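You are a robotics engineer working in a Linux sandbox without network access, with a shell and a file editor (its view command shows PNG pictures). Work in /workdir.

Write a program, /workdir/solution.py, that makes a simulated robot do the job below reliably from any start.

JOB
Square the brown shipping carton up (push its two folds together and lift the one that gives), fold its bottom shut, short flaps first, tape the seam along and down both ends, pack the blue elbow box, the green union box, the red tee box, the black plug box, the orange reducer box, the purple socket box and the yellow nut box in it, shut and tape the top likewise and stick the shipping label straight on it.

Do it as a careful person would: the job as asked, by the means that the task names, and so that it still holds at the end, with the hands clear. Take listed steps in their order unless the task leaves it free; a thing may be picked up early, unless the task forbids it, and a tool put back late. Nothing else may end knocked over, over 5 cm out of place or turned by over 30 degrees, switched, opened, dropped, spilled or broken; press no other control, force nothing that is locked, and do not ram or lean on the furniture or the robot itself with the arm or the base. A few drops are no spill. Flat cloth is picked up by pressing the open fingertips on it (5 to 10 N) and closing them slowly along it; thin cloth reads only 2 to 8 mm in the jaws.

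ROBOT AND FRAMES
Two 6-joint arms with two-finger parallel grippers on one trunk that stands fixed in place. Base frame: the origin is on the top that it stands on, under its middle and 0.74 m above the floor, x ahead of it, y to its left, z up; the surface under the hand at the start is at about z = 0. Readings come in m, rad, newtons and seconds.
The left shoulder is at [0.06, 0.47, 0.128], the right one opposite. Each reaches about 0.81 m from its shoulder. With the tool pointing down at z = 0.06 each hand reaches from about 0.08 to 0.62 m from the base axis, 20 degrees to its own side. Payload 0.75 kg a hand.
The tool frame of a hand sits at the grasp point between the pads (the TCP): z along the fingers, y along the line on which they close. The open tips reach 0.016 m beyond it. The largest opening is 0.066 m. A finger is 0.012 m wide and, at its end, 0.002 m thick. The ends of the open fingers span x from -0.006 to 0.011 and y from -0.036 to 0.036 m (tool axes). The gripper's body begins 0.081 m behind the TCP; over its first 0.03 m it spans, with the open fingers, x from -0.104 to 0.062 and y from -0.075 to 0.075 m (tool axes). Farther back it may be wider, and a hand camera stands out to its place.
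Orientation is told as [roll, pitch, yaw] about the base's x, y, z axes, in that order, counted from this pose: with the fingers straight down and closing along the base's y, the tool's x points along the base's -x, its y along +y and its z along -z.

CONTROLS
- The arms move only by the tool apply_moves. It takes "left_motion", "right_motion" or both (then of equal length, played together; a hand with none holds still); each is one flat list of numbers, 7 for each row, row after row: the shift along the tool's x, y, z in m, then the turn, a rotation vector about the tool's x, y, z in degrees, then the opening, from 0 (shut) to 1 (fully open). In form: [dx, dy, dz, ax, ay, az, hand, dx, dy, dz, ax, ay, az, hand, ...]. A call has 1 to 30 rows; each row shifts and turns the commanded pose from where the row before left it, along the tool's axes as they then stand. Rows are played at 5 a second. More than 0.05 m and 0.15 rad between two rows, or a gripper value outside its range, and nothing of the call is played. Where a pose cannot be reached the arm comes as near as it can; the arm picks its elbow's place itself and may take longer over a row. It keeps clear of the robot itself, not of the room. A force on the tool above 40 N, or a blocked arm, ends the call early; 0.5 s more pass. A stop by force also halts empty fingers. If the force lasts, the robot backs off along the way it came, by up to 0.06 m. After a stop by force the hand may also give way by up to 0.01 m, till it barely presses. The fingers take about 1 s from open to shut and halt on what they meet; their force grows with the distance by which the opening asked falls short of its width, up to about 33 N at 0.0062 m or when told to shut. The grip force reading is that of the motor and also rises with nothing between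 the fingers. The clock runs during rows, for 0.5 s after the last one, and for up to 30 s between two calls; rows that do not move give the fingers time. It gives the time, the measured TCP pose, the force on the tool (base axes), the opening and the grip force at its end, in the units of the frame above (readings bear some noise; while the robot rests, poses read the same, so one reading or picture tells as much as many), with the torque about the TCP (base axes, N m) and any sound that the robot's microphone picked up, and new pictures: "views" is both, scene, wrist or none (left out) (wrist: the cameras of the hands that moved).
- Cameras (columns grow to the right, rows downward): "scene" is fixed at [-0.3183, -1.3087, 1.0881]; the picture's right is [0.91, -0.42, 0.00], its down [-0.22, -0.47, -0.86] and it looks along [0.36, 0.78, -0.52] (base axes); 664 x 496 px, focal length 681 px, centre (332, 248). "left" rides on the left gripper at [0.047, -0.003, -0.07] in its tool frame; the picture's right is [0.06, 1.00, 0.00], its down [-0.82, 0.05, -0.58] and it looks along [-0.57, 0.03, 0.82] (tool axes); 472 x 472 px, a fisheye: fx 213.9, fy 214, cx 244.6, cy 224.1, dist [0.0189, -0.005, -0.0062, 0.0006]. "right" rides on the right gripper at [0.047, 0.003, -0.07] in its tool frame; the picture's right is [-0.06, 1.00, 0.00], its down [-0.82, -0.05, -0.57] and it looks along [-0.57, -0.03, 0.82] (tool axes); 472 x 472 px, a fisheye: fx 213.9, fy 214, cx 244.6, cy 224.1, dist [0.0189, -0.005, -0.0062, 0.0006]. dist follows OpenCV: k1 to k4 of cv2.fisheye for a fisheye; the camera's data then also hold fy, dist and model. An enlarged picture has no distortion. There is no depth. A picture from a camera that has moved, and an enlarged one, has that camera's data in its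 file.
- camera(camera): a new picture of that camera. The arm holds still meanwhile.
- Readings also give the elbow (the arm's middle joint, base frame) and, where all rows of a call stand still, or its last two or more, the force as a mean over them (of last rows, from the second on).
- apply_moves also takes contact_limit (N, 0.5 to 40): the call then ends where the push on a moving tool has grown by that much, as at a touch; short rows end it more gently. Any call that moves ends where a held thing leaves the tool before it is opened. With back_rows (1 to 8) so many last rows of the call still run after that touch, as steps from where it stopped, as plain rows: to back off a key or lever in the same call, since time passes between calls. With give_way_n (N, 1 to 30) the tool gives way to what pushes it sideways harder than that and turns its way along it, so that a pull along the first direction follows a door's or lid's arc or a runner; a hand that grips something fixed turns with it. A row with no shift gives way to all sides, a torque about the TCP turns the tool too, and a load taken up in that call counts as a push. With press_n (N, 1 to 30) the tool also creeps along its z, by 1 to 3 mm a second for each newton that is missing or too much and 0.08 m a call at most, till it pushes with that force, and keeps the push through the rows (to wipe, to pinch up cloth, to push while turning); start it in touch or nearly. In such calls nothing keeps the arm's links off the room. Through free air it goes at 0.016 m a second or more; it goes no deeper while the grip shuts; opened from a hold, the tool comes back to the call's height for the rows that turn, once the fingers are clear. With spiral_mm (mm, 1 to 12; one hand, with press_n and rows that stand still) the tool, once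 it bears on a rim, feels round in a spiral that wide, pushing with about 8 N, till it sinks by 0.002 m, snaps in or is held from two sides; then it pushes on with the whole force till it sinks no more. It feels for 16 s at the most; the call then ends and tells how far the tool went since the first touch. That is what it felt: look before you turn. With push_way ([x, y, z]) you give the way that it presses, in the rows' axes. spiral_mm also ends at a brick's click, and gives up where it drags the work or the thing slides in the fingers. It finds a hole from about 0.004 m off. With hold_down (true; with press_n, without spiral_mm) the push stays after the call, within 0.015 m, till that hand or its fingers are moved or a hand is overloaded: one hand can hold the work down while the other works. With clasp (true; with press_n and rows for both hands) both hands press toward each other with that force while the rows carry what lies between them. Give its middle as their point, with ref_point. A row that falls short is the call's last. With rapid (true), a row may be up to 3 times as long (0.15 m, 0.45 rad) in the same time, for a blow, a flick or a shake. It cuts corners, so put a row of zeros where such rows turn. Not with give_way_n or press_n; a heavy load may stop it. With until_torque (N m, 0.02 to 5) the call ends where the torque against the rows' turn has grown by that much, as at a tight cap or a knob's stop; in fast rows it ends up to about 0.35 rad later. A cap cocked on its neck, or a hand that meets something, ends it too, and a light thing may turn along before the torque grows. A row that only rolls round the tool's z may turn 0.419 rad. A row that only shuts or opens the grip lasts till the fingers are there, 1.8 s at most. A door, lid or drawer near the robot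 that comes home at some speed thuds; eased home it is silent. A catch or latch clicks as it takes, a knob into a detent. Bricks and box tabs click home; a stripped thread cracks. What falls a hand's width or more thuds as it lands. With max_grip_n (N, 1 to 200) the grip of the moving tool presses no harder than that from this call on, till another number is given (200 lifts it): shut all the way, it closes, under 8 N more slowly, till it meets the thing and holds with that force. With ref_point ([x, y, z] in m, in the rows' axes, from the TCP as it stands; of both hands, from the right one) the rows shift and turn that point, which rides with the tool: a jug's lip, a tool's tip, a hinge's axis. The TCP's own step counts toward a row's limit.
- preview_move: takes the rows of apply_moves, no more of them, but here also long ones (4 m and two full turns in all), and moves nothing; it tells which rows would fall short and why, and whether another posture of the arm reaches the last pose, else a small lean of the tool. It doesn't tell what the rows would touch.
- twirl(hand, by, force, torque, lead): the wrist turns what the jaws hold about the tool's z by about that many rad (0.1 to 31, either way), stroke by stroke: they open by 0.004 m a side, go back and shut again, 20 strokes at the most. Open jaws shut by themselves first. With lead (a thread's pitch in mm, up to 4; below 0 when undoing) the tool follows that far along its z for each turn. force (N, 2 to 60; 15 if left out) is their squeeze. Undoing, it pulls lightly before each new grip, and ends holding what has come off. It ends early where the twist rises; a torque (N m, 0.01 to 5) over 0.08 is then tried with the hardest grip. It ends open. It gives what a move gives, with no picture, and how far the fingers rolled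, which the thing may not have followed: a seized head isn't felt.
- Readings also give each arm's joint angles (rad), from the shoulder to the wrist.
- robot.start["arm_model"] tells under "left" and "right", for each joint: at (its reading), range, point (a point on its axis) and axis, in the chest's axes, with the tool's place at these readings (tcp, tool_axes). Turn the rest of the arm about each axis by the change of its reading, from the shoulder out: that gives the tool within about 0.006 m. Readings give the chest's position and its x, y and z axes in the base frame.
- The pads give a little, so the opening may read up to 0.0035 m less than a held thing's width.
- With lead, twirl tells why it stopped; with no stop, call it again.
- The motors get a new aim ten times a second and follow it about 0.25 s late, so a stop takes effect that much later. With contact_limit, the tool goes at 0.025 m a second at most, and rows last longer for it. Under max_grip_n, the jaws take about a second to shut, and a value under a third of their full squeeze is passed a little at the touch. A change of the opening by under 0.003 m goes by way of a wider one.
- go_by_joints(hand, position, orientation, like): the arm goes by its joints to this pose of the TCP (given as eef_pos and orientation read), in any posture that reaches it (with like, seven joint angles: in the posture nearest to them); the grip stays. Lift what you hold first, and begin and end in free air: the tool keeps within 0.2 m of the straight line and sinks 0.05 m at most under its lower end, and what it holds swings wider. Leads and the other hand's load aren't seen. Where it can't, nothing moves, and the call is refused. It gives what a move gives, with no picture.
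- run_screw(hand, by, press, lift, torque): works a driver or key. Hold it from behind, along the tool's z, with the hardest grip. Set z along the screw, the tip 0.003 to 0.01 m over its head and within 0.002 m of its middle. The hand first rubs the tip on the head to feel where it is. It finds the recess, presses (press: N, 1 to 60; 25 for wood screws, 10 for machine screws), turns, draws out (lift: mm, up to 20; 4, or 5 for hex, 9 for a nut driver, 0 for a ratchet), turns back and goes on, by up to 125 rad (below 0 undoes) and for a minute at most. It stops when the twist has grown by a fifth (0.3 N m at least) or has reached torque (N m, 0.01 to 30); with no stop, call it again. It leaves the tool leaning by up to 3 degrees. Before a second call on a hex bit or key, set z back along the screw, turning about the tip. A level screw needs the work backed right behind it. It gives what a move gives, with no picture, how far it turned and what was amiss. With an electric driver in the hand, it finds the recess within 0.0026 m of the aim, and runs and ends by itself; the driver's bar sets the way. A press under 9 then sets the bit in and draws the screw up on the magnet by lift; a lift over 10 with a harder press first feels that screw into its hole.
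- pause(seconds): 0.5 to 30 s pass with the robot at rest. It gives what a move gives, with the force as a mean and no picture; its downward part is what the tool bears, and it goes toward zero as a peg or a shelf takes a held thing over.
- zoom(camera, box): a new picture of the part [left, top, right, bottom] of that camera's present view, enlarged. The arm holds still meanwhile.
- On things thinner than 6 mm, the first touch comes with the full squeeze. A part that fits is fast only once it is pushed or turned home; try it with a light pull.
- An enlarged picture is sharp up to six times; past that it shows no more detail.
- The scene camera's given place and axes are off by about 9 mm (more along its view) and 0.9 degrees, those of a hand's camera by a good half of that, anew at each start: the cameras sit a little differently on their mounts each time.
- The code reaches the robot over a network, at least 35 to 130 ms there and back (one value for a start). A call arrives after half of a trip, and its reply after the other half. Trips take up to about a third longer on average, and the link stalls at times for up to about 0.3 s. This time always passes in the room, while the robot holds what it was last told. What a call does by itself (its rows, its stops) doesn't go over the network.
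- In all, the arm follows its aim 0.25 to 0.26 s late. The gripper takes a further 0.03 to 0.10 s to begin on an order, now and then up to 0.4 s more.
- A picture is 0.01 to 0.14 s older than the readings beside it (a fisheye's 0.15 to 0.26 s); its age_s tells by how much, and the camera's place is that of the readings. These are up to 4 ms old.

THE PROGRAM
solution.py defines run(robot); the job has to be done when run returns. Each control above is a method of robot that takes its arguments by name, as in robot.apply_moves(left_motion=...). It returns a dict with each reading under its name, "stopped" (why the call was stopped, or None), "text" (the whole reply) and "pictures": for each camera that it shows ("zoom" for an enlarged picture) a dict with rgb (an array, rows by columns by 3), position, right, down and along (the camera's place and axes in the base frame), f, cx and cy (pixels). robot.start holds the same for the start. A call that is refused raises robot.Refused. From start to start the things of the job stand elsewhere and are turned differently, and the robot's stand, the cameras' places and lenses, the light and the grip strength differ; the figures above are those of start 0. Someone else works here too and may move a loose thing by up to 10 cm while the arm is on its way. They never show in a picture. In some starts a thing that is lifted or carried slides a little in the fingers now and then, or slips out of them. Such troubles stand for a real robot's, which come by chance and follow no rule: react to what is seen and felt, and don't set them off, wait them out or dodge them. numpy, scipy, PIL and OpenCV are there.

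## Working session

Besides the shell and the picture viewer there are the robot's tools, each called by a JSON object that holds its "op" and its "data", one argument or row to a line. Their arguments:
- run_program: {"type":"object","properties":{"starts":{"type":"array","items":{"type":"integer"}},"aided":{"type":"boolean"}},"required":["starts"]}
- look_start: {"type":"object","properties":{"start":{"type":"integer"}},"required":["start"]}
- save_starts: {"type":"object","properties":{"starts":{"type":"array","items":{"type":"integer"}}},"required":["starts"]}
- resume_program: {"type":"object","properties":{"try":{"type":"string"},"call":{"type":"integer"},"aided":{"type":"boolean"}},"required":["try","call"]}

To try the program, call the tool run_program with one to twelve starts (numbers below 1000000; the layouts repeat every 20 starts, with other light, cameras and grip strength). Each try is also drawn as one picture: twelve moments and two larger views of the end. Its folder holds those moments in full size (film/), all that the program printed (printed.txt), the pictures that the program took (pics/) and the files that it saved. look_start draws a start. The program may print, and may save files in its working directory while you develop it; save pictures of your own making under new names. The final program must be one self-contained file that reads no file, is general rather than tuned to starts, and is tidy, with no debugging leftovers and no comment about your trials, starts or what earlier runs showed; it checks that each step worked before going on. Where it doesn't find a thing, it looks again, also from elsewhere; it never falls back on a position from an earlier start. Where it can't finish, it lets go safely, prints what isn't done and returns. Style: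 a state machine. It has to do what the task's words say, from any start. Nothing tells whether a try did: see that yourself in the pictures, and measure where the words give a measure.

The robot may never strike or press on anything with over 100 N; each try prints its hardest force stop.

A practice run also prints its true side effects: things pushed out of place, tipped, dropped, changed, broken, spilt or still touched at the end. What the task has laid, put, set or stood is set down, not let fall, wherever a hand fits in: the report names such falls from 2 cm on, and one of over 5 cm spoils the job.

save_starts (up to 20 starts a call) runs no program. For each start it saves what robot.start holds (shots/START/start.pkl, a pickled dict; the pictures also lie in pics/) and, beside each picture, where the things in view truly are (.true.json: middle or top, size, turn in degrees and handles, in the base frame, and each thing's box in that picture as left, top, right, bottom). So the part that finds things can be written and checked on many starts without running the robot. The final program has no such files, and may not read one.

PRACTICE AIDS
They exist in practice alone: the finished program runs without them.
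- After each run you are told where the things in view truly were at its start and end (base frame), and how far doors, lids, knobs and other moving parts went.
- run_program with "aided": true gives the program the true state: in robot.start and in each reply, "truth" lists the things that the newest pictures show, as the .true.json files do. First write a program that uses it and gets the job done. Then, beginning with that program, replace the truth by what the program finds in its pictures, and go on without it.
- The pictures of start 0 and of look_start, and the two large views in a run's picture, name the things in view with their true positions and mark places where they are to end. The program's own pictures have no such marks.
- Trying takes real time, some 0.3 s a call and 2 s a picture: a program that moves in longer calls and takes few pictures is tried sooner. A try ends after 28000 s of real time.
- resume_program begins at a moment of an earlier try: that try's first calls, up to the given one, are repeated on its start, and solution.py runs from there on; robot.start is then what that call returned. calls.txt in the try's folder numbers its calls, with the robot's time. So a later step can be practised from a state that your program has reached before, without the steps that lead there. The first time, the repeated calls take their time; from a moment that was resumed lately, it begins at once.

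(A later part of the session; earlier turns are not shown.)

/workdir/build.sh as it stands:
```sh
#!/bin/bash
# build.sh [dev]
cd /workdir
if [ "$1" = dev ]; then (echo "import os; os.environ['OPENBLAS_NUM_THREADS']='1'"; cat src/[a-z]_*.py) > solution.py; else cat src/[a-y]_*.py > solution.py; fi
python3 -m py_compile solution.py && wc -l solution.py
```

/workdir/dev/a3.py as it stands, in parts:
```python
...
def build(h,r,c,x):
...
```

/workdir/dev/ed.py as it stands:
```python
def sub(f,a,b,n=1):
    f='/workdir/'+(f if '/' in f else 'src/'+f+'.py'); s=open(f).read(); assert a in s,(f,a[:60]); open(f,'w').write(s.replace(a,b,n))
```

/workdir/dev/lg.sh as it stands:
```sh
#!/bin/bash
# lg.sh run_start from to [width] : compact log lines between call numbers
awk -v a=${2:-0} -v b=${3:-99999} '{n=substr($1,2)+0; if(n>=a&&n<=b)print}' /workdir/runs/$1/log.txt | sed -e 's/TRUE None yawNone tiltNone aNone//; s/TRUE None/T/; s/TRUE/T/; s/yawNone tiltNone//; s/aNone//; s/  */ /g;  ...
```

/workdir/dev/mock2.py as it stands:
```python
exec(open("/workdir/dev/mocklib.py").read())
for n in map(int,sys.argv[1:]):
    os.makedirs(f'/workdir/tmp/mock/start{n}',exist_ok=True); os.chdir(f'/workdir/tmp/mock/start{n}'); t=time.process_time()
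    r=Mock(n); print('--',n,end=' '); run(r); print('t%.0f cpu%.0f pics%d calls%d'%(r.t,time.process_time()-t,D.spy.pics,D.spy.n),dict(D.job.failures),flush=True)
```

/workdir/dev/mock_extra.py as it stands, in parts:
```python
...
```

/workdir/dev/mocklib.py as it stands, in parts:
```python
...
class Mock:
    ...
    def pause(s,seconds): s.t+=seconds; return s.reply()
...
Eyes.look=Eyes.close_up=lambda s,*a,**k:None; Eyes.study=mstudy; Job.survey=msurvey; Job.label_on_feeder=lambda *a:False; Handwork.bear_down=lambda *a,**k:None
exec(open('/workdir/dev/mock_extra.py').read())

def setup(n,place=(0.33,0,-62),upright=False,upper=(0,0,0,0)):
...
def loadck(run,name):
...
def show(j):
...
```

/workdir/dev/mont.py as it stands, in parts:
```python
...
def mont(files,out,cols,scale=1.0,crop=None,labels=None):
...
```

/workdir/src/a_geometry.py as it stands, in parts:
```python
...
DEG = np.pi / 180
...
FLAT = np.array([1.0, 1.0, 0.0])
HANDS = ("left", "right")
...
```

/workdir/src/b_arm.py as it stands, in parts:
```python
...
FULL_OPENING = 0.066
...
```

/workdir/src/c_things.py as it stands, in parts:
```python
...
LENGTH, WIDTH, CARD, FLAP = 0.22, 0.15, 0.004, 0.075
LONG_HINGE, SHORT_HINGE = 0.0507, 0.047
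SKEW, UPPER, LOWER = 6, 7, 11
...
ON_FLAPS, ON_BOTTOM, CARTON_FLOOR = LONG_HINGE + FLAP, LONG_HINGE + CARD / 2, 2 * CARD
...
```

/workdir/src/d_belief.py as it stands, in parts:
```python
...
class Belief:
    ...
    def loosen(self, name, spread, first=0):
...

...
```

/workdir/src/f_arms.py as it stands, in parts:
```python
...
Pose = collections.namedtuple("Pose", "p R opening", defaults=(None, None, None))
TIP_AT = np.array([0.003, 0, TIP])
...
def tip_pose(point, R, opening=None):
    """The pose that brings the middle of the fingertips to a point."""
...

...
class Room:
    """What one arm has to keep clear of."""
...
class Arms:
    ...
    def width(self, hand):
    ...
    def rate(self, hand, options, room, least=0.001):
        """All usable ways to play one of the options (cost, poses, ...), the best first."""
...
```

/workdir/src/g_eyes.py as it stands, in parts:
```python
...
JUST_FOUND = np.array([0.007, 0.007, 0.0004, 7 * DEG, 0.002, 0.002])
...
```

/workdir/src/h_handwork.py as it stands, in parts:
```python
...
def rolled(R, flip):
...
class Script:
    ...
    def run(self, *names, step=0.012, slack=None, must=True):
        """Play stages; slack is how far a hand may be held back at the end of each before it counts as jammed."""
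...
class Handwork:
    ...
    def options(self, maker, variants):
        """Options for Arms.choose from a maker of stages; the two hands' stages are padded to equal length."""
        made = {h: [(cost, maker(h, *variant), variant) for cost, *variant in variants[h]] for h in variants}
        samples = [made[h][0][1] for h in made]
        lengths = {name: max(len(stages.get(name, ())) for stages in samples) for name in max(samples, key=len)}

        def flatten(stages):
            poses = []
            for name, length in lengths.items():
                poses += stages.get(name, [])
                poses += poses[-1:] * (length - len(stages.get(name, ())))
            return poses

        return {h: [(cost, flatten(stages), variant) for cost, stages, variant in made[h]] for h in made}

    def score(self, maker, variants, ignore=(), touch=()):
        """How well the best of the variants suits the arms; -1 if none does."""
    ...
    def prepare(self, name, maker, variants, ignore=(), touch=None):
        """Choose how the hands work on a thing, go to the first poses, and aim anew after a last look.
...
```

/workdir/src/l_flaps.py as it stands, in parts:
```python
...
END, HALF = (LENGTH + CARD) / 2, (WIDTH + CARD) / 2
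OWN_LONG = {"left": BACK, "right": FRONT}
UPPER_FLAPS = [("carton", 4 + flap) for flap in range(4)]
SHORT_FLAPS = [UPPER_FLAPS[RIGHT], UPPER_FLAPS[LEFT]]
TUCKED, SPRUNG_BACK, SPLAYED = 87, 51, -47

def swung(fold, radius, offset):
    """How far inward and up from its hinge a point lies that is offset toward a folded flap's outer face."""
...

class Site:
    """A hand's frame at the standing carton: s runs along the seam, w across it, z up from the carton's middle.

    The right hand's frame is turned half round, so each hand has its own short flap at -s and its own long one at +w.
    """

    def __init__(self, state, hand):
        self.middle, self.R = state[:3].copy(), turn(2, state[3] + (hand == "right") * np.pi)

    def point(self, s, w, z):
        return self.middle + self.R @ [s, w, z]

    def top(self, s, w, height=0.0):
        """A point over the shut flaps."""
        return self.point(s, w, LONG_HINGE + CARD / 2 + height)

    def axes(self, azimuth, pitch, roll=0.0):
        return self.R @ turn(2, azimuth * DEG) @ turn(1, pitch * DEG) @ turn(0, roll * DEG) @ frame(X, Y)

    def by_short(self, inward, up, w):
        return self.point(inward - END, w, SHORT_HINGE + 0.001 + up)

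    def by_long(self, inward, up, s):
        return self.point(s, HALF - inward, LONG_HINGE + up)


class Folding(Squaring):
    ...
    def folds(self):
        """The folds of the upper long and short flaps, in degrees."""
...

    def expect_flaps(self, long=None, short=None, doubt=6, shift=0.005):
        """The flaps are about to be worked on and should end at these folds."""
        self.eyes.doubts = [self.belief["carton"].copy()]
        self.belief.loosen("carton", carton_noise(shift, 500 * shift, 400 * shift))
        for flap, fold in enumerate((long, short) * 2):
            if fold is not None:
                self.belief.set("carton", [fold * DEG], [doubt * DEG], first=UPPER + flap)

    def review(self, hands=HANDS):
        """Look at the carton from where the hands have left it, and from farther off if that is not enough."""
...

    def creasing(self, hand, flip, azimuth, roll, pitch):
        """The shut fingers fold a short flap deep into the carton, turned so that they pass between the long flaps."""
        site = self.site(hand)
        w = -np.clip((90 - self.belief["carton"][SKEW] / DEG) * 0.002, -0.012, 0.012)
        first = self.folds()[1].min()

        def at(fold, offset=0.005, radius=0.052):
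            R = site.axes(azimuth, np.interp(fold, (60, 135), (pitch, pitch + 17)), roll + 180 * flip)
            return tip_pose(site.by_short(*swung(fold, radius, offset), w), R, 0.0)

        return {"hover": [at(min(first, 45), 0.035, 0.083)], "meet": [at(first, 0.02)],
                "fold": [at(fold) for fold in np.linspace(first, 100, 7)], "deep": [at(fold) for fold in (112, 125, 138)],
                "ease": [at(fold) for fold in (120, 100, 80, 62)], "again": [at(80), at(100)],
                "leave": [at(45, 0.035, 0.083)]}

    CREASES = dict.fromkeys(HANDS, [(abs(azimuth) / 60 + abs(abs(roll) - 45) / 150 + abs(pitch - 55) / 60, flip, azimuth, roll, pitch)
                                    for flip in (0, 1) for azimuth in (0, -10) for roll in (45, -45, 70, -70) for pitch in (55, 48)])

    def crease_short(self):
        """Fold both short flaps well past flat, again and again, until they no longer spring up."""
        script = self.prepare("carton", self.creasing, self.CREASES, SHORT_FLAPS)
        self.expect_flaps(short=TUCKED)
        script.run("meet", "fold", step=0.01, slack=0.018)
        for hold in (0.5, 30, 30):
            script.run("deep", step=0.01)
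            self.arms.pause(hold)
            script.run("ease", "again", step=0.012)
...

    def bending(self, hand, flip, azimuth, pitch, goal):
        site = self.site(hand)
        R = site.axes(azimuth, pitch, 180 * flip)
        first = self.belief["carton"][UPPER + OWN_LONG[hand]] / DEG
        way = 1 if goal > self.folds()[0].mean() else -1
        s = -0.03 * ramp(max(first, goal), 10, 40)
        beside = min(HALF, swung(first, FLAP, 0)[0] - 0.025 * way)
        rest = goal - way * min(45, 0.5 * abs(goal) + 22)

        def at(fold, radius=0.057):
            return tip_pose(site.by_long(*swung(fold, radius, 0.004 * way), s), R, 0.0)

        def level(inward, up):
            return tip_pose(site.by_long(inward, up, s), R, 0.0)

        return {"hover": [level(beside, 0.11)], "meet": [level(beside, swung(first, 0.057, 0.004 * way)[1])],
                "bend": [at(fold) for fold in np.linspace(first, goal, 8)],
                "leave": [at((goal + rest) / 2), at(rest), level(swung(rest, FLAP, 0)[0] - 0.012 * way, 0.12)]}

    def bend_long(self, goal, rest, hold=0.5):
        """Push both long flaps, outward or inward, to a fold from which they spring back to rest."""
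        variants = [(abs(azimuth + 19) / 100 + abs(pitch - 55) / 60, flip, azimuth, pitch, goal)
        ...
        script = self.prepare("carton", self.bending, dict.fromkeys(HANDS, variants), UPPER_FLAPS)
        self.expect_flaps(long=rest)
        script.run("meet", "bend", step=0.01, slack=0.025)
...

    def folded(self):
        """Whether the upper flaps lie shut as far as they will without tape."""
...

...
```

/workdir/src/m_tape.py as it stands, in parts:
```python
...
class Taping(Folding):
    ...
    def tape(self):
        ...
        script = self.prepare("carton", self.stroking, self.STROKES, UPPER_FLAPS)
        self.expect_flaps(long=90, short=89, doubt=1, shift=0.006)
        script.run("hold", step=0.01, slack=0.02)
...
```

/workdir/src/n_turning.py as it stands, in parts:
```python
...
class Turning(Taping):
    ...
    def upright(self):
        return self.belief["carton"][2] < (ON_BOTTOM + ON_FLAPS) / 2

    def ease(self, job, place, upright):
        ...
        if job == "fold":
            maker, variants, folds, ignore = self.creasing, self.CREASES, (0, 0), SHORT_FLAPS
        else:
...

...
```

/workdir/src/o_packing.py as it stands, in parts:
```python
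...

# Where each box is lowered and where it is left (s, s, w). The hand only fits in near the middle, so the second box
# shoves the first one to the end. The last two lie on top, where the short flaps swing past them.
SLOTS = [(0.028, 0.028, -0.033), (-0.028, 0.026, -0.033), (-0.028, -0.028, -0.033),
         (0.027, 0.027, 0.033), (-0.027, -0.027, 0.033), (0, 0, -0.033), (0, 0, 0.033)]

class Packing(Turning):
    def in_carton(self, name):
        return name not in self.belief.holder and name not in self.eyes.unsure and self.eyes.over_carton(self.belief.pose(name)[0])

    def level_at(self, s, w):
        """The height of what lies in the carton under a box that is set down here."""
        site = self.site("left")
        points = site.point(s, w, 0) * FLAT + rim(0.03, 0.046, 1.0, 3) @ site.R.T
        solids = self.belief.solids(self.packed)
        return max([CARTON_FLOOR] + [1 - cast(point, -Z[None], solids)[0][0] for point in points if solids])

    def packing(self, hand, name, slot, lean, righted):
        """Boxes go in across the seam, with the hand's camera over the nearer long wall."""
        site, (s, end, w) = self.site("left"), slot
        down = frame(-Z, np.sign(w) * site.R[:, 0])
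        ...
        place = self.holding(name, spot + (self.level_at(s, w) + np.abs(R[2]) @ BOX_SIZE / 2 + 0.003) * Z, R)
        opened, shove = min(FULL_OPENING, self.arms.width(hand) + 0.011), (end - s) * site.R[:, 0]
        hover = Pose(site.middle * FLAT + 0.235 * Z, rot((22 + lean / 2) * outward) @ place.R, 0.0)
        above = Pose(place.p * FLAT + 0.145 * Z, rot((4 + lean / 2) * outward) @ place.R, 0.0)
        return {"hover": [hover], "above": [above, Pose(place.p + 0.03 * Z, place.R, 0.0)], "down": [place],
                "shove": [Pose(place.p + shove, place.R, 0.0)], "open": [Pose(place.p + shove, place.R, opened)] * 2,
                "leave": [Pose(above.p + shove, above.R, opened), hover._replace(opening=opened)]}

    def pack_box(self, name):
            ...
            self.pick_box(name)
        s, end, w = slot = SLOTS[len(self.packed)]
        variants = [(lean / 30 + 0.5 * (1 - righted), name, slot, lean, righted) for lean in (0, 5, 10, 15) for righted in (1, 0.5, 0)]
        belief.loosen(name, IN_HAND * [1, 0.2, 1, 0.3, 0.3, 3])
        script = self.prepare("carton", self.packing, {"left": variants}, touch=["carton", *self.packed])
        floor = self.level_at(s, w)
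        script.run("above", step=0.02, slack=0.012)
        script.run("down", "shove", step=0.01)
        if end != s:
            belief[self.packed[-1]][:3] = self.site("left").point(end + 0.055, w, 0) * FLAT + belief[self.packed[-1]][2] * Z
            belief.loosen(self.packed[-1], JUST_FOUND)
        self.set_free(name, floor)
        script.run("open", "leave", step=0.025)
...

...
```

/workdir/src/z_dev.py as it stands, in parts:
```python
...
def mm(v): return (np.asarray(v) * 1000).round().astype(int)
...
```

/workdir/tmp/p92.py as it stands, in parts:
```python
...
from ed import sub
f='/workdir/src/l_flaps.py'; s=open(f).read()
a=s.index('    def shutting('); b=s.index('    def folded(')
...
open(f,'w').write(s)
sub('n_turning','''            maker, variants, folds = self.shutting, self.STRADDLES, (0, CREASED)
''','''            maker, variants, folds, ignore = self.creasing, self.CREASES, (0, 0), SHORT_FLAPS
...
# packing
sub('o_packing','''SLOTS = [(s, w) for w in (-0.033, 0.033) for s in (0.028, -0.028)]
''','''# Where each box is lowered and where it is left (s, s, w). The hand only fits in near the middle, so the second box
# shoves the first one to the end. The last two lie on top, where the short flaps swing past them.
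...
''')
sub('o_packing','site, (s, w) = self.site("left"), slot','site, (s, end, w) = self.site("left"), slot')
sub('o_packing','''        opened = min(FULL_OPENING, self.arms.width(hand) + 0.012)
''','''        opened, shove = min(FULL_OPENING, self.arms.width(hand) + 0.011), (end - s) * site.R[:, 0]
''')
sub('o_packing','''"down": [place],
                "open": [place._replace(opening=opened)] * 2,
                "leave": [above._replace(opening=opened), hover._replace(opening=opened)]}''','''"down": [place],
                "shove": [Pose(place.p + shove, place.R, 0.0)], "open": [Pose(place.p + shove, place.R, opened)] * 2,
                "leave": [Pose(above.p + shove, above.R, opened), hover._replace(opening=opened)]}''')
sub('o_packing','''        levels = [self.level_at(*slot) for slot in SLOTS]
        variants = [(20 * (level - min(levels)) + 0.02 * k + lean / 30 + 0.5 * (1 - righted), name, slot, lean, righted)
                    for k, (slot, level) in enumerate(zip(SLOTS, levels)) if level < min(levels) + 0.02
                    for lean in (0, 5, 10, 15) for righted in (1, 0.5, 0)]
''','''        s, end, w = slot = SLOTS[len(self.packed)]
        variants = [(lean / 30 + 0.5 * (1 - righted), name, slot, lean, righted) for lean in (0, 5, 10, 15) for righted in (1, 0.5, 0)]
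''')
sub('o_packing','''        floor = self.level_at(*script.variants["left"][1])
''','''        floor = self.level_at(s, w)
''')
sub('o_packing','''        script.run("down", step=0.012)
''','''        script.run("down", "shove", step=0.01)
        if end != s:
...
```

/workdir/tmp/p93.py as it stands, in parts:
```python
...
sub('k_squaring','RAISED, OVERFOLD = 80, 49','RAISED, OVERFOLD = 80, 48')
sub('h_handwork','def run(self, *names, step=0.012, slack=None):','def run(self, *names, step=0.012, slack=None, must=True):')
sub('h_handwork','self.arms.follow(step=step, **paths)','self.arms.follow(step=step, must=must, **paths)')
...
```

```bash
cd /workdir
cat > tmp/p94.py <<'E'
import sys; sys.path.insert(0,'/workdir/dev')
from ed import sub
f='/workdir/src/l_flaps.py'; s=open(f).read()
a=s.index('    def creasing('); b=s.index('    def bending(')
s=s[:a]+'''    def creasing(self, hand, flip, azimuth, roll, pitch):
        """The shut fingers fold a short flap flat, turned so that the hand passes between the long flaps."""
        site = self.site(hand)
        R = site.axes(azimuth, pitch, roll + 180 * flip)
        w = -np.clip((90 - self.belief["carton"][SKEW] / DEG) * 0.002, -0.012, 0.012)
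        first = self.folds()[1].min()

        def at(fold, offset=0.005, radius=0.055):
            return tip_pose(site.by_short(*swung(fold, radius, offset), w), R, 0.0)

        return {"hover": [at(first, 0.03, 0.085)], "meet": [at(first, 0.02)],
                "fold": [at(fold) for fold in np.linspace(first, 100, 8)], "leave": [at(75), at(50), at(30, 0.025, 0.09)]}

    CREASES = dict.fromkeys(HANDS, [(abs(azimuth) / 60 + abs(abs(roll) - 45) / 150 + abs(pitch - 52) / 60, flip, azimuth, roll, pitch)
                                    for flip in (0, 1) for azimuth in (0, -10) for roll in (45, -45, 70) for pitch in (52, 45)])

    def crease_short(self):
        """Fold both short flaps down once; that makes them supple and squares the walls."""
        script = self.prepare("carton", self.creasing, self.CREASES, SHORT_FLAPS)
        self.expect_flaps(short=CREASED)
        script.run("meet", "fold", step=0.01, slack=0.02)
        self.arms.pause(8)
        script.run("leave", step=0.018)
        self.review()

'''+s[b:]
a=s.index('    def folded(')
s=s[:a]+'''    def shutting(self, hand, flip, azimuth, pitch):
        """Long flaps jam on short ones that are not flat, so each hand straddles a long flap and holds a short one down
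        with its inner finger. The right hand's outer finger folds its long flap while the left one's braces the carton;
        then the right hand bears on that flap while the left hand folds the other."""
        site = self.site(hand)
        first = self.belief["carton"][UPPER + OWN_LONG[hand]] / DEG
        roll, opening, radius = (52, FULL_OPENING, 0.052) if hand == "right" else (25, 0.046, 0.06)

        def finger(point, which, roll, opening, azimuth=azimuth, pitch=pitch):
            R = site.axes(azimuth, pitch, roll)
            return tip_pose(point + which * (opening / 2 + 0.0015) * R[:, 1], rolled(R, flip), opening)

        reach = (opening + 0.003) * site.axes(azimuth, pitch, roll)[:, 1] @ site.R * -1
        reach = -reach
        clear = HALF - max(0.014, abs(reach[1]) - 0.016 + FLAP * np.sin(min(0, first) * DEG))

        def inner(fold, w):
            return finger(site.by_short(*swung(fold, radius, 0.004), w), 1, roll, opening)

        def outer(fold, roll, opening):
            return finger(site.by_long(*swung(fold, 0.044, 0.003), radius - END + reach[0]), -1, roll, opening)

        def shut(inward, up):
            return finger(site.by_long(inward, up, -0.035), 0, 0, 0.0, -19, 52)

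        stages = {"hover": [finger(site.by_short(-0.01, 0.066, clear), 1, roll, opening)],
                  "short": [inner(fold, clear) for fold in (35, 50, 65, 80, 96)]}
        if hand == "right":
            return {**stages, "brace": [inner(96, HALF - 0.008 - reach[1])], "start": [inner(96, HALF - 0.028 - reach[1])],
                    "first": [outer(*step) for step in ((55, 42, 0.06), (66, 30, 0.054), (78, 5, 0.05), (92, -12, 0.045))],
                    "bear": [outer(104, -18, opening) for opening in (0.04, 0.026, 0.012, 0.0)], "out": [], "second": [],
                    "leave": [outer(70, -15, 0.0), outer(45, -15, 0.0), shut(0.0, 0.1)]}
        return {**stages, "brace": [inner(96, HALF - 0.008 - reach[1])],
                "out": [inner(96, clear), finger(site.by_short(0.04, 0.09, clear), 1, 0, opening, pitch=45),
                        shut(-0.025, 0.09), shut(-0.025, 0.057)],
                "second": [shut(*swung(fold, 0.057, 0.004)) for fold in np.linspace(0, 101, 8)],
                "leave": [shut(*swung(fold, 0.057, 0.004)) for fold in (70, 45)] + [shut(0.0, 0.1)]}

    STRADDLES = dict.fromkeys(HANDS, [(abs(azimuth) / 40 + abs(pitch - 38) / 30, flip, azimuth, pitch)
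                                      for flip in (0, 1) for azimuth in (0, -6, 6) for pitch in (38, 43)])

    def shut(self):
        script = self.prepare("carton", self.shutting, self.STRADDLES, UPPER_FLAPS)
        self.expect_flaps(long=SPRUNG_BACK, short=TUCKED, shift=0.007)
        script.run("hover", "short", step=0.01, slack=0.022)
        script.run("brace", "start", step=0.006, slack=0.025)
        script.run("first", "bear", step=0.01, slack=0.028)
        script.run("out", step=0.018)
        script.run("second", step=0.01, slack=0.03)
        self.arms.pause(15)
        script.run("leave", step=0.016)
        self.review()

    def folded(self):
        """Whether the upper flaps lie shut as far as they will without tape."""
        long, short = self.folds()
        return short.min() > 70 and long.min() > 42

    def fold_next(self, rounds):
        """Do whatever the upper flaps need next."""
        long, short = self.folds()
        if short.min() > 70 and long.min() > 25:
            self.bend_long(100, SPRUNG_BACK, hold=25)
        elif long.max() > 4:
            self.bend_long(-22, -4)
        elif short.min() < 35:
            self.crease_short()
        elif long.min() < -12:
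            self.bend_long(12 + 2 * rounds, -5)
        else:
            self.shut()


'''
s=s.replace('TUCKED, SPRUNG_BACK, SPLAYED = 87, 51, -47','CREASED, TUCKED, SPRUNG_BACK, SPLAYED = 55, 86, 53, -47')
s=s.replace(''' @ site.R * -1
        reach = -reach
''',''' @ site.R
''')
open(f,'w').write(s)
sub('n_turning','self.creasing, self.CREASES, (0, 0), SHORT_FLAPS','self.shutting, self.STRADDLES, (0, CREASED), UPPER_FLAPS')
sub('n_turning','return self.belief["carton"][2] < (ON_BOTTOM + ON_FLAPS) / 2','return bool(self.belief["carton"][2] < (ON_BOTTOM + ON_FLAPS) / 2)')
# packing back to 4+3
f='/workdir/src/o_packing.py'; s=open(f).read()
a=s.index('# Where each box'); b=s.index('\n\nclass Packing')
s=s[:a]+'SLOTS = [(s, w) for w in (-0.033, 0.033) for s in (0.028, -0.028)]\n'+s[b:]; open(f,'w').write(s)
sub('o_packing','site, (s, end, w) = self.site("left"), slot','site, (s, w) = self.site("left"), slot')
sub('o_packing','''        opened, shove = min(FULL_OPENING, self.arms.width(hand) + 0.011), (end - s) * site.R[:, 0]
''','''        opened = min(FULL_OPENING, self.arms.width(hand) + 0.012)
''')
sub('o_packing','''                "shove": [Pose(place.p + shove, place.R, 0.0)], "open": [Pose(place.p + shove, place.R, opened)] * 2,
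                "leave": [Pose(above.p + shove, above.R, opened), hover._replace(opening=opened)]}''','''                "open": [place._replace(opening=opened)] * 2,
                "leave": [above._replace(opening=opened), hover._replace(opening=opened)]}''')
sub('o_packing','''        s, end, w = slot = SLOTS[len(self.packed)]
        variants = [(lean / 30 + 0.5 * (1 - righted), name, slot, lean, righted) for lean in (0, 5, 10, 15) for righted in (1, 0.5, 0)]
''','''        levels = [self.level_at(*slot) for slot in SLOTS]
        variants = [(20 * (level - min(levels)) + 0.02 * k + lean / 30 + 0.5 * (1 - righted), name, slot, lean, righted)
                    for k, (slot, level) in enumerate(zip(SLOTS, levels)) if level < min(levels) + 0.02
                    for lean in (0, 5, 10, 15) for righted in (1, 0.5, 0)]
''')
sub('o_packing','floor = self.level_at(s, w)','floor = self.level_at(*script.variants["left"][1])')
sub('o_packing','''        script.run("down", "shove", step=0.01)
        if end != s:
            belief[self.packed[-1]][:3] = self.site("left").point(end + 0.055, w, 0) * FLAT + belief[self.packed[-1]][2] * Z
            belief.loosen(self.packed[-1], JUST_FOUND)
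''','''        script.run("down", step=0.012)
''')
E
python3 tmp/p94.py; cat > tmp/t1.py <<'E'
exec(open('/workdir/dev/mocklib.py').read())
j=setup(7,(0.33,0,-62),False,(0,55,0,55))
for h in HANDS:
    site=j.site(h); print(h)
    for n,ps in j.shutting(h,0,0,38).items():
        for p in ps[-1:] if n in('short','second','bear') else ps:
            t=[(p.p+p.R@(TIP_AT+k*(p.opening/2+0.0015)*Y)-site.middle)@site.R-LONG_HINGE*Z for k in (1,-1)]; print('  ',n,mm(t[0]),mm(t[1]))
for up in (False,True):
  for place in ((0.33,0,-62),(0.31,-0.02,-56),(0.29,-0.02,-62),(0.35,0.0,-57),(0.31,0.04,-68)):
    j=setup(7,place,up,(0,55,0,55))
    o=j.options(j.shutting,j.STRADDLES); out=[]
    for h in HANDS:
        ch=j.arms.rate(h,o[h],Room(j.arms,h,UPPER_FLAPS,['carton'],other=False))
        out.append('%s %d %s'%(h[0],len(ch),[(round(c.score,2),c.option[2]) for c in ch[:1]]))
    print(up,place,*out,round(j.score(j.shutting,j.STRADDLES,UPPER_FLAPS,['carton']),2))
E
python3 tmp/t1.py | sed 's/np.float64//g'
```

```text
left
   hover [-109   93   80] [-122   49   63]
   short [-39  93  11] [-52  49  -5]
   brace [-39  69  11] [-52  25  -5]
   out [-39  93  11] [-52  49  -5]
   out [-72  98  87] [-72  49  87]
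   out [-35 103  90] [-35 101  90]
   out [-35 103  57] [-35 101  57]
   second [-35  22  -7] [-35  19  -7]
   leave [-35  26  23] [-35  23  23]
   leave [-35  41  43] [-35  38  43]
   leave [-35  78 100] [-35  76 100]
right
   hover [-89  93 106] [-122   51   63]
   short [-26  93  39] [-60  51  -4]
   brace [-26  69  39] [-60  27  -4]
   start [-26  49  39] [-60   7  -4]
   first [-27  43  28] [-52  -4  -6]
   first [-27  38  21] [-44 -11  -2]
   first [-27  35  12] [-29 -18   8]
   first [-27  33   1] [-20 -14   9]
   bear [-27  34  -8] [-26  31  -7]
   leave [-27  37  18] [-26  34  18]
   leave [-27  48  33] [-26  45  34]
   leave [-35  78 100] [-35  76 100]
False (0.33, 0, -62) l 21 [((0.97), [0, 0, 38])] r 24 [((0.95), [1, 0, 38])] 0.95
False (0.31, -0.02, -56) l 12 [((0.98), [0, 0, 38])] r 24 [((0.95), [1, 0, 38])] 0.95
False (0.29, -0.02, -62) l 17 [((0.97), [0, 0, 38])] r 24 [((0.96), [1, 0, 38])] 0.96
False (0.35, 0.0, -57) l 18 [((0.97), [0, 0, 38])] r 24 [((0.95), [1, 0, 38])] 0.95
False (0.31, 0.04, -68) l 24 [((0.97), [1, 0, 38])] r 24 [((0.95), [1, 0, 38])] 0.95
True (0.33, 0, -62) l 20 [((0.81), [1, -6, 38])] r 24 [((0.96), [1, 0, 38])] 0.81
True (0.31, -0.02, -56) l 7 [((0.39), [0, 6, 43])] r 24 [((0.96), [1, 0, 38])] 0.39
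True (0.29, -0.02, -62) l 13 [((0.53), [0, -6, 43])] r 24 [((0.96), [1, 0, 38])] 0.53
True (0.35, 0.0, -57) l 13 [((0.65), [0, -6, 43])] r 24 [((0.95), [1, 0, 38])] 0.65
True (0.31, 0.04, -68) l 24 [((0.96), [1, 0, 38])] r 24 [((0.96), [1, 0, 38])] 0.96
```

```bash
cd /workdir; cat > mk.sh <<'E'
#!/bin/bash
# mk.sh tries : dev build with fewer tries
cd /workdir; ./build.sh dev >/dev/null; sed -i "s/TRIES = [0-9]*/TRIES = ${1:-2}/" solution.py; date
E
chmod +x mk.sh; ./mk.sh 2; echo '{"truth":1,"snap":["first","second","hold","edge","down","cut","carry","lay","near"]}' > tmp/cfg.json
```

```text
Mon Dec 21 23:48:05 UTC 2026
```

{"op": "resume_program", "data": {
  "try": "062_start7",
  "call": 180,
  "aided": true
}}

```text
start 7: the program ran to its end; ended at 503 s after 98 calls; force stops 0; side effects: none; picture: runs/064_start7/film.png
truly, at the start (base frame, m): brown shipping carton middle [0.316, 0.112, 0.002], turned -82.0 degrees; blue elbow box middle [0.144, 0.215, 0.018], turned -134.0 degrees; brown shipping carton inside top [0.272, 0.105, 0.079], turned -82.0 degrees; green union box middle [0.438, 0.267, 0.018], turned -160.0 degrees; red tee box middle [0.499, 0.354, 0.018], turned 154.0 degrees; black plug box middle [0.404, 0.491, 0.018], turned 49.0 degrees; orange reducer box middle [0.1, 0.298, 0.018], turned -158.0 degrees; purple socket box middle [0.275, 0.377, 0.018], turned 20.0 degrees; yellow nut box middle [0.305, 0.284, 0.018], turned -18.0 degrees; shipping label middle [0.214, -0.229, 0.075], turned -85.0 degrees; red tape gun middle [0.377, -0.402, 0.029], turned 4.0 degrees; label feeder middle [0.24, -0.227, 0.038], turned -85.0 degrees; brown shipping carton left wall middle [0.312, 0.146, 0.008], turned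 to 2.0 degrees (shut 90.0, open 0.0); brown shipping carton left bottom flap middle [0.228, 0.135, 0.008], turned to 0.0 degrees (shut 90.0, open 0.0); brown shipping carton left top flap middle [0.396, 0.158, 0.008], turned to 0.0 degrees (shut 90.0, open 0.0); brown shipping carton front bottom flap middle [0.229, 0.099, 0.002], turned to 0.0 degrees (shut 90.0, open 0.0)
truly, at the end (base frame, m): brown shipping carton middle [0.233, -0.16, 0.127], turned -2.0 degrees; blue elbow box middle [0.084, 0.176, 0.018], turned -59.0 degrees; green union box middle [0.446, 0.282, 0.018], turned 150.0 degrees; red tee box middle [0.499, 0.354, 0.018], turned 154.0 degrees; black plug box middle [0.404, 0.491, 0.018], turned 49.0 degrees; orange reducer box middle [0.1, 0.298, 0.018], turned -158.0 degrees; purple socket box middle [0.275, 0.377, 0.018], turned 20.0 degrees; yellow nut box middle [0.372, 0.339, 0.018], turned 1.0 degrees; shipping label middle [0.215, -0.23, 0.075], turned -86.0 degrees; brown shipping carton front bottom flap middle [0.234, -0.131, 0.202], turned to 50.3 degrees (shut 90.0, open 0.0); brown shipping carton back bottom flap middle [0.242, -0.014, 0.215], turned to 11.2 degrees (shut 90.0, open 0.0); brown shipping carton left bottom flap middle [0.164, -0.083, 0.174], turned to 88.5 degrees (shut 90.0, open 0.0); brown shipping carton right bottom flap middle [0.312, -0.084, 0.176], turned to 85.4 degrees (shut 90.0, open 0.0); brown shipping carton back wall middle [0.242, -0.007, 0.127], turned to 92.0 degrees (shut 90.0, open 0.0); brown shipping carton left wall middle [0.126, -0.08, 0.127], turned to 88.0 degrees (shut 90.0, open 0.0); brown shipping carton front top flap middle [0.233, -0.16, 0.038], turned to -0.1 degrees (shut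 90.0, open 0.0)
truly, parts that move: brown shipping carton left wall turns from 90 (shut) to 0 (open) degrees: 2 at the start, 2 to 93.9 on the way, 88 at the end; brown shipping carton left bottom flap turns from 90 (shut) to 0 (open) degrees: 0 at the start, -1.5 to 100.8 on the way, 88.5 at the end; brown shipping carton left top flap turns from 90 (shut) to 0 (open) degrees: 0 at the start, 0 to 0 on the way, 0 at the end; brown shipping carton front bottom flap turns from 90 (shut) to 0 (open) degrees: 0 at the start, -40.6 to 90.3 on the way, 50.3 at the end; brown shipping carton right bottom flap turns from 90 (shut) to 0 (open) degrees: 0 at the start, 0 to 100.7 on the way, 85.4 at the end; brown shipping carton back bottom flap turns from 90 (shut) to 0 (open) degrees: 1 at the start, -18.4 to 27.8 on the way, 11.2 at the end; brown shipping carton right wall turns from 90 (shut) to 0 (open) degrees: 88.4 at the start, 87.4 to 95.5 on the way, 88 at the end; brown shipping carton back wall turns from 90 (shut) to 0 (open) degrees: 91.6 at the start, 84.5 to 92.6 on the way, 92 at the end
fold (bottom): a hand jammed at 'second'
fold (bottom): the left arm has no way to do this
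Not done: fold
```

```bash
cd /workdir; dev/lg.sh 064_start7 188 250 150 | grep -v "snap\|look" | cut -c1-150 | head -52; ls runs/064_start7/looks/*first* runs/064_start7/looks/*second*
```

```text
#188 t324 carton [352 -2 126] [-57 0 0] sk90 up[1 1 0 -1] | T [352 -3 127] yaw-57.0 tilt90 a88 
#189 t328 meet l[-1 1 -2] w0 r[-1 1 -2] w0 T [352 -3 127] yaw-57.0 tilt90 a88 
#190 t332 fold l[1 0 3] w0 r[2 -1 5] w0 T [352 1 126] yaw-56.0 tilt90 a89 lB98 rB98
#192 t342 leave l[1 2 1] w0 r[1 -1 -1] w0 T [352 1 127] yaw-56.0 tilt90 a89 lB59 rB59
#195 t342 carton [351 1 126] [-55 0 0] sk89 up[1 58 0 57] | T [352 1 127] yaw-56.0 tilt90 a89 lB59 rB59
#195 t342 ===== fold cpu 6 pics 6 real 56
#195 t342 go l 0.99 [0, 0, 38] q[-0.8 -0.3 2. -0.3 0.5 0.8] r 0.96 [1, 0, 38] q[0.5 0.3 1.3 0.9 1.6 2.4]
#200 t352 carton [352 1 126] [-56 0 0] sk89 up[1 58 0 58] | T [352 1 127] yaw-56.0 tilt90 a89 lB59 rB59
#201 t353 hover l[0 0 -2] w46 r[1 -1 -1] w66 T [352 1 127] yaw-56.0 tilt90 a89 lB59 rB59
#202 t356 short l[0 -1 5] w46 r[0 1 2] w66 T [352 0 126] yaw-56.0 tilt90 a88 lB94 rB96
#203 t357 brace l[9 7 4] w47 r[-4 -2 2] w66 T [354 1 126] yaw-55.0 tilt90 a87 bB5 fB10 lB95 rB97
#204 t359 start r[-5 -2 1] w66 T [358 1 127] yaw-53.0 tilt90 a87 bB7 fB31 lB95 rB97
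#205 t362 first r[-1 2 6] w45 T [350 -6 126] yaw-52.0 tilt90 a87 bB3 fB90 lB95 rB90
#207 t364 bear r[-1 2 15] w0 T [349 -6 126] yaw-52.0 tilt90 a87 bB3 fB90 lB95 rB90
#208 t367 out l[-1 2 11] w0 T [353 -3 126] yaw-53.0 tilt90 a87 fB90 lB90 rB90
#209 t371 second l[0 -3 21] w0 T [314 -34 126] yaw-39.0 tilt90 a87 bB10 fB87 lB90 rB89
#212 t390 leave l[0 1 -1] w0 r[-1 1 0] w0 T [306 -39 127] yaw-39.0 tilt90 a88 fB50 lB89 rB85
#215 t390 carton [305 -39 126] [-39 0 0] sk87 up[51 86 0 88] | T [306 -39 127] yaw-39.0 tilt90 a88 fB50 lB89 rB85
#215 t390 ===== fold cpu 11 pics 14 real 169
#215 t390 go l 0.98 [0, -19, 55, -22] q[-1. 0.2 1.1 0. 1.2 -0. ] r 0.99 [1, -19, 55, -22] q[0.7 0.4 0.9 0.6 1.7 1.9]
#219 t396 carton [305 -39 126] [-39 0 0] sk87 up[50 85 1 88] | T [306 -39 127] yaw-39.0 tilt90 a88 fB50 lB89 rB85
#220 t399 meet l[-1 1 0] w0 r[2 0 3] w0 T [304 -40 126] yaw-39.0 tilt90 a87 fB52 lB89 rB85
#221 t403 bend l[-4 -3 6] w0 r[-2 1 6] w0 T [310 -39 126] yaw-48.0 tilt90 a96 bB-18 fB-25 lB59 rB59
#223 t406 leave l[1 1 -2] w0 r[-1 -1 0] w0 T [313 -39 127] yaw-49.0 tilt90 a94 bB-7 fB-6 lB59 rB59
#226 t406 carton [311 -41 126] [-49 0 0] sk93 up[-4 85 -11 88] | T [313 -39 127] yaw-49.0 tilt90 a94 bB-7 fB-6 lB59 rB59
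#226 t406 ===== fold cpu 13 pics 20 real 202
#226 t406 go l 0.97 [0, 0, 38] q[-1.1 -0.3 2. 0.4 0.5 -0. ] r 0.99 [1, 0, 38] q[0.4 0.2 1.5 0.9 1.8 2.2]
#231 t411 carton [312 -40 126] [-49 0 0] sk93 up[-4 84 -10 88] | T [313 -38 127] yaw-49.0 tilt90 a94 bB-7 fB-6 lB59 rB59
#232 t412 hover l[0 0 0] w46 r[2 -2 0] w66 T [313 -38 127] yaw-49.0 tilt90 a94 bB-7 fB-6 lB59 rB59
#233 t416 short l[1 0 8] w46 r[-1 0 1] w66 T [313 -40 126] yaw-50.0 tilt90 a92 bB-7 fB-6 lB90 rB96
#234 t418 brace l[9 4 5] w48 r[-3 0 2] w66 T [310 -42 126] yaw-48.0 tilt90 a89 bB3 fB19 lB93 rB95
#235 t419 start r[-4 0 3] w66 T [311 -42 126] yaw-48.0 tilt90 a89 bB3 fB39 lB94 rB94
#236 t423 first r[-3 1 6] w45 T [308 -44 126] yaw-48.0 tilt90 a89 bB3 fB90 lB94 rB90
#238 t424 bear r[-2 1 15] w0 T [308 -45 126] yaw-48.0 tilt90 a89 bB2 fB90 lB93 rB90
#239 t428 out l[0 2 5] w0 T [311 -42 126] yaw-49.0 tilt90 a90 bB-4 fB90 lB90 rB90
#240 t432 second l[17 10 21] w0 T [281 -56 126] yaw-36.0 tilt90 a87 bB14 fB90 lB90 rB90
#243 t450 leave l[0 2 0] w0 r[-1 -1 1] w0 T [270 -56 127] yaw-29.0 tilt90 a88 bB3 fB52 lB89 rB85
#246 t450 carton [268 -57 126] [-29 0 0] sk87 up[53 86 2 88] | T [270 -56 127] yaw-29.0 tilt90 a88 bB3 fB52 lB89 rB85
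#246 t450 ===== fold cpu 20 pics 28 real 286
#246 t450 go l 0.98 [0, -19, 55, -22] q[-1.2 0.2 1.1 0.2 1.2 -0.4] r 0.99 [1, -19, 55, -22] q[0.8 0.3 1. 0.6 1.7 1.7]
#250 t458 carton [268 -57 126] [-29 0 0] sk87 up[52 86 3 88] | T [270 -56 127] yaw-29.0 tilt90 a88 bB3 fB52 lB89 rB85
runs/064_start7/looks/206_first.jpg
runs/064_start7/looks/210_second.jpg
runs/064_start7/looks/237_first.jpg
runs/064_start7/looks/241_second.jpg
runs/064_start7/looks/268_first.jpg
```

```bash
cd /workdir; cat > dev/mo.sh <<'E'
#!/bin/bash
# mo.sh run cols scale patterns...
r=$1; c=$2; s=$3; shift 3; f=""; for p in "$@"; do f="$f $(ls /workdir/runs/$r/looks/$p*.jpg | head -1)"; done
python3 /workdir/dev/mont.py /workdir/tmp/m1.png $c $s $f
E
chmod +x dev/mo.sh; dev/mo.sh 064_start7 2 0.8 206 210 237 241
```

```text
(no output)
```

View /workdir/tmp/m1.png

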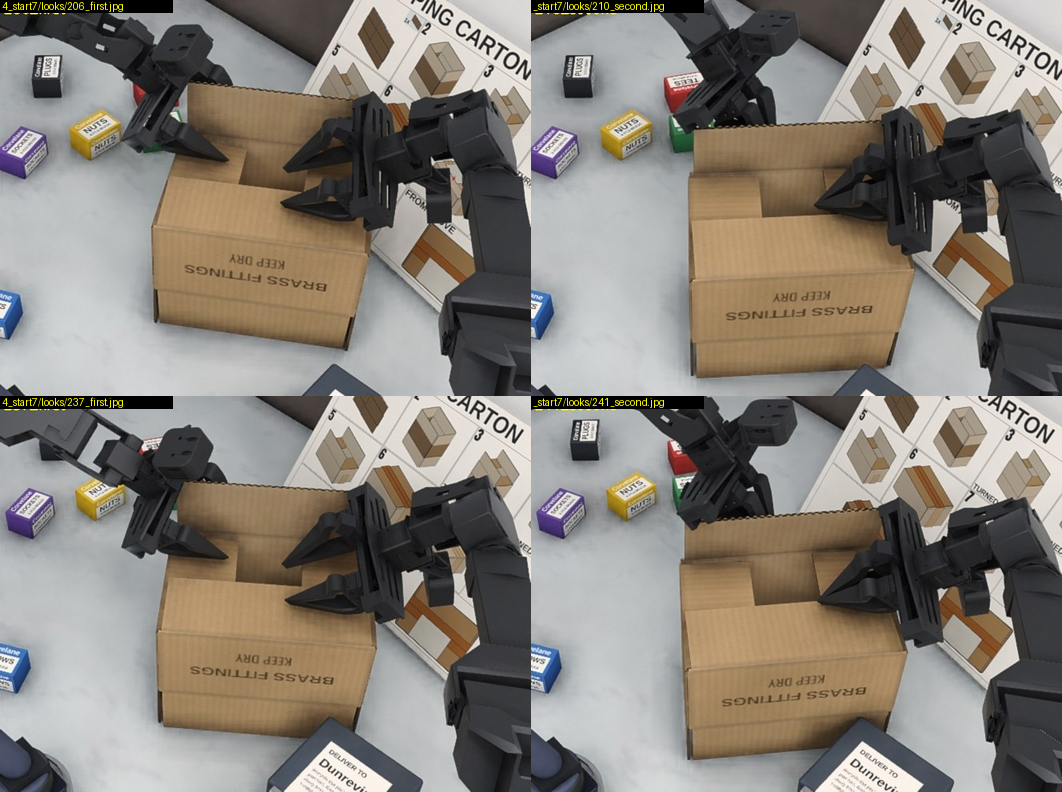

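```bash
cd /workdir; cat > tmp/p95.py <<'E'
import sys; sys.path.insert(0,'/workdir/dev')
from ed import sub
f='/workdir/src/l_flaps.py'; s=open(f).read()
a=s.index('    def shutting(')
s=s[:a]+'''    def straddling(self, hand, flip, azimuth, pitch):
        """Long flaps jam on short ones that are not flat. So each hand straddles a long flap and holds a short one down
        with its inner finger; the right hand's outer finger folds the front flap while the left one's braces the carton."""
        site = self.site(hand)
        leaning = min(0, self.belief["carton"][UPPER + OWN_LONG[hand]])
        roll, opening, radius = (52, FULL_OPENING, 0.052) if hand == "right" else (25, 0.046, 0.06)
        reach = (opening + 0.003) * site.axes(azimuth, pitch, roll)[:, 1] @ site.R
        clear = HALF - max(0.014, reach[1] - 0.016 + FLAP * np.sin(leaning))

        def inner(point):
            return finger_pose(point, 1, site.axes(azimuth, pitch, roll), flip, opening)

        def holding_short(fold, w):
            return inner(site.by_short(*swung(fold, radius, 0.004), w))

        def outer(fold, roll, opening, out=0.003):
            point = site.by_long(*swung(fold, 0.044, out), radius - END + reach[0])
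            return finger_pose(point, -1, site.axes(azimuth, pitch, roll), flip, opening)

        hover = inner(site.by_short(-0.01, 0.066, clear))
        stages = {"hover": [hover], "short": [holding_short(fold, clear) for fold in (35, 50, 65, 80, 96)],
                  "brace": [holding_short(96, HALF - 0.008 - reach[1])]}
        if hand == "left":
            return {**stages, "leave": [holding_short(96, clear), holding_short(60, clear), hover]}
        return {**stages, "start": [holding_short(96, HALF - 0.028 - reach[1])],
                "fold": [outer(*step) for step in ((55, 42, 0.06), (66, 30, 0.054), (78, 5, 0.05), (97, -12, 0.045))],
                "ease": [outer(70, -20, 0.05), outer(45, -20, 0.055)], "leave": [outer(45, -10, 0.055, 0.07)]}

    STRADDLES = dict.fromkeys(HANDS, [(abs(azimuth) / 40 + abs(pitch - 38) / 30, flip, azimuth, pitch)
                                      for flip in (0, 1) for azimuth in (0, -6, 6) for pitch in (38, 43)])

    def shut_front(self):
        script = self.prepare("carton", self.straddling, self.STRADDLES, UPPER_FLAPS)
        self.expect_flaps(front=SPRUNG_BACK, back=0, short=TUCKED, shift=0.007)
        script.run("hover", "short", step=0.01, slack=0.022)
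        script.run("brace", "start", step=0.006, slack=0.025)
        script.run("fold", step=0.01, slack=0.028)
        self.arms.pause(4)
        script.run("ease", "leave", step=0.016)
        self.review()

    def hooking(self, hand, flip, azimuth, pitch):
        """The right hand holds the front flap down with one finger and the front wall with the other,
        while the left hand folds the back flap."""
        site = self.site(hand)
        first = self.belief["carton"][UPPER + OWN_LONG[hand]] / DEG

        def at(fold, offset=0.004, radius=0.058 if hand == "left" else 0.046):
            point = site.by_long(*swung(fold, radius, offset), -0.014)
            if hand == "left":
                return finger_pose(point, 0, site.axes(azimuth - 19, pitch + 12), flip, 0.0)
            return finger_pose(point, 1, site.axes(azimuth, pitch, -28), flip, 0.055)

        pressing = [at(fold) for fold in np.linspace(first, 101, 8)]
        leave = [at(70), at(45), at(35, 0.05)]
        if hand == "left":
            return {"hover": [at(first, 0.03, 0.105)], "meet": [at(first, 0.025)], "hook": [], "fold": pressing, "leave": leave}
        return {"hover": [at(first, 0.06)], "meet": [at(first, 0.015)], "hook": pressing + [at(101, radius=0.052)], "leave": leave}

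    def shut_back(self):
        script = self.prepare("carton", self.hooking, self.STRADDLES, UPPER_FLAPS)
        self.expect_flaps(front=SPRUNG_BACK, back=SPRUNG_BACK, short=TUCKED, shift=0.007)
        script.run("meet", "hook", "fold", step=0.01, slack=0.028)
        self.arms.pause(20)
        script.run("leave", step=0.016)
        self.review()

    def folded(self):
        """Whether the upper flaps lie shut as far as they will without tape."""
        long, short = self.folds()
        return short.min() > 70 and long.min() > 42

    def fold_next(self, rounds):
        """Do whatever the upper flaps need next."""
        (front, back), short = self.folds()
        if short.min() > 70 and front > 30:
            self.shut_back()
        elif max(front, back) > 4:
            self.bend_long(-22, -4)
        elif short.min() < 35:
            self.crease_short()
        elif min(front, back) < -12:
            self.bend_long(12 + 2 * rounds, -5)
        else:
            self.shut_front()


'''
s=s.replace('''class Site:''','''def finger_pose(point, which, R, flip, opening):
    """The pose that brings one fingertip to a point: that on the side -y of the axes R (which = 1), or the other (-1)."""
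    return tip_pose(point + which * (opening / 2 + 0.0015) * R[:, 1], rolled(R, flip), opening)


class Site:''')
open(f,'w').write(s)
sub('l_flaps','def expect_flaps(self, long=None, short=None, doubt=6, shift=0.005):','def expect_flaps(self, front=None, back=None, short=None, doubt=6, shift=0.005):')
sub('l_flaps','enumerate((long, short) * 2):','enumerate((front, short, back, short)):')
sub('l_flaps','self.expect_flaps(long=rest)','self.expect_flaps(rest, rest, min(CREASED, self.folds()[1].mean()))')
sub('m_tape','self.expect_flaps(long=90, short=89,','self.expect_flaps(90, 90, 89,')
sub('n_turning','self.shutting, self.STRADDLES, (0, CREASED), UPPER_FLAPS','self.straddling, self.STRADDLES, (0, CREASED), UPPER_FLAPS')
sub('h_handwork','''        lengths = {name: max(len(stages.get(name, ())) for stages in samples) for name in max(samples, key=len)}
''','''        lengths = {name: max(len(stages.get(name, ())) for stages in samples) for name in max(samples, key=len)}
''')
E
python3 tmp/p95.py; cat > tmp/t1.py <<'E'
exec(open('/workdir/dev/mocklib.py').read())
j=setup(7,(0.33,0,-62),False,(50,86,0,86))
for h in HANDS:
    site=j.site(h); print(h)
    for n,ps in j.hooking(h,0,0,38).items():
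        for p in ps[-2:] if n in('fold','hook') else ps:
            t=[(p.p+p.R@(TIP_AT+k*(p.opening/2+0.0015)*Y)-site.middle)@site.R-LONG_HINGE*Z for k in (1,-1)]; print('  ',n,mm(t[0]),mm(t[1]))
for up in (False,True):
  for place in ((0.33,0,-62),(0.31,-0.02,-56),(0.29,-0.02,-62),(0.35,0.0,-52),(0.31,0.04,-68)):
    j=setup(7,place,up,(0,55,0,55)); a=j.score(j.straddling,j.STRADDLES,UPPER_FLAPS,['carton'])
    j=setup(7,place,up,(50,86,0,86))
    print(up,place,round(a,2),round(j.score(j.hooking,j.STRADDLES,UPPER_FLAPS,['carton']),2))
E
python3 tmp/t1.py | sed 's/np.float64//g'
```

```text
left
   hover [-14 108 105] [-14 106 105]
   meet [-14 103  58] [-14 101  58]
   fold [-14  21   7] [-14  18   7]
   fold [-14  21  -7] [-14  18  -7]
   leave [-14  25  24] [-14  22  24]
   leave [-14  40  44] [-14  37  44]
   leave [-14  86  76] [-14  83  76]
right
   hover [-31 132  54] [-14  80  76]
   meet [-31 103  20] [-14  51  41]
   hook [-31  82 -26] [-14  31  -5]
   hook [-31  76 -27] [-14  25  -6]
   leave [-31  86  -2] [-14  35  19]
   leave [-31  99  14] [-14  47  35]
   leave [-31 143  45] [-14  92  66]
False (0.33, 0, -62) 0.97 0.95
False (0.31, -0.02, -56) 0.96 0.95
False (0.29, -0.02, -62) 0.97 0.95
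False (0.35, 0.0, -52) 0.96 0.95
False (0.31, 0.04, -68) 0.97 0.95
True (0.33, 0, -62) 0.81 0.95
True (0.31, -0.02, -56) 0.39 0.96
True (0.29, -0.02, -62) 0.53 0.95
True (0.35, 0.0, -52) 0.39 0.95
True (0.31, 0.04, -68) 0.96 0.95
```

```bash
cd /workdir; cat > tmp/p96.py <<'E'
import sys; sys.path.insert(0,'/workdir/dev')
from ed import sub
sub('l_flaps','def at(fold, offset=0.004, radius=0.058 if hand == "left" else 0.046):','def at(fold, offset=0.004, radius=0.058 if hand == "left" else 0.046, opening=0.064):')
sub('l_flaps','site.axes(azimuth, pitch, -28), flip, 0.055)','site.axes(azimuth, pitch, -26), flip, opening)')
sub('l_flaps','pressing + [at(101, radius=0.052)], "leave": leave}','pressing + [at(101, opening=0.052)] * 2,\n                "fold": [], "leave": [at(101)] + leave}')
sub('l_flaps','"hook": [], "fold": pressing, "leave": leave}','"hook": [], "fold": pressing,\n                    "leave": pressing[-1:] + leave}')
E
python3 tmp/p96.py; ./mk.sh 2; echo '{"truth":1,"snap":["hook","hold","edge","down","cut","carry","lay","near"]}' > tmp/cfg.json
```

```text
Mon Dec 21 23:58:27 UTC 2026
```

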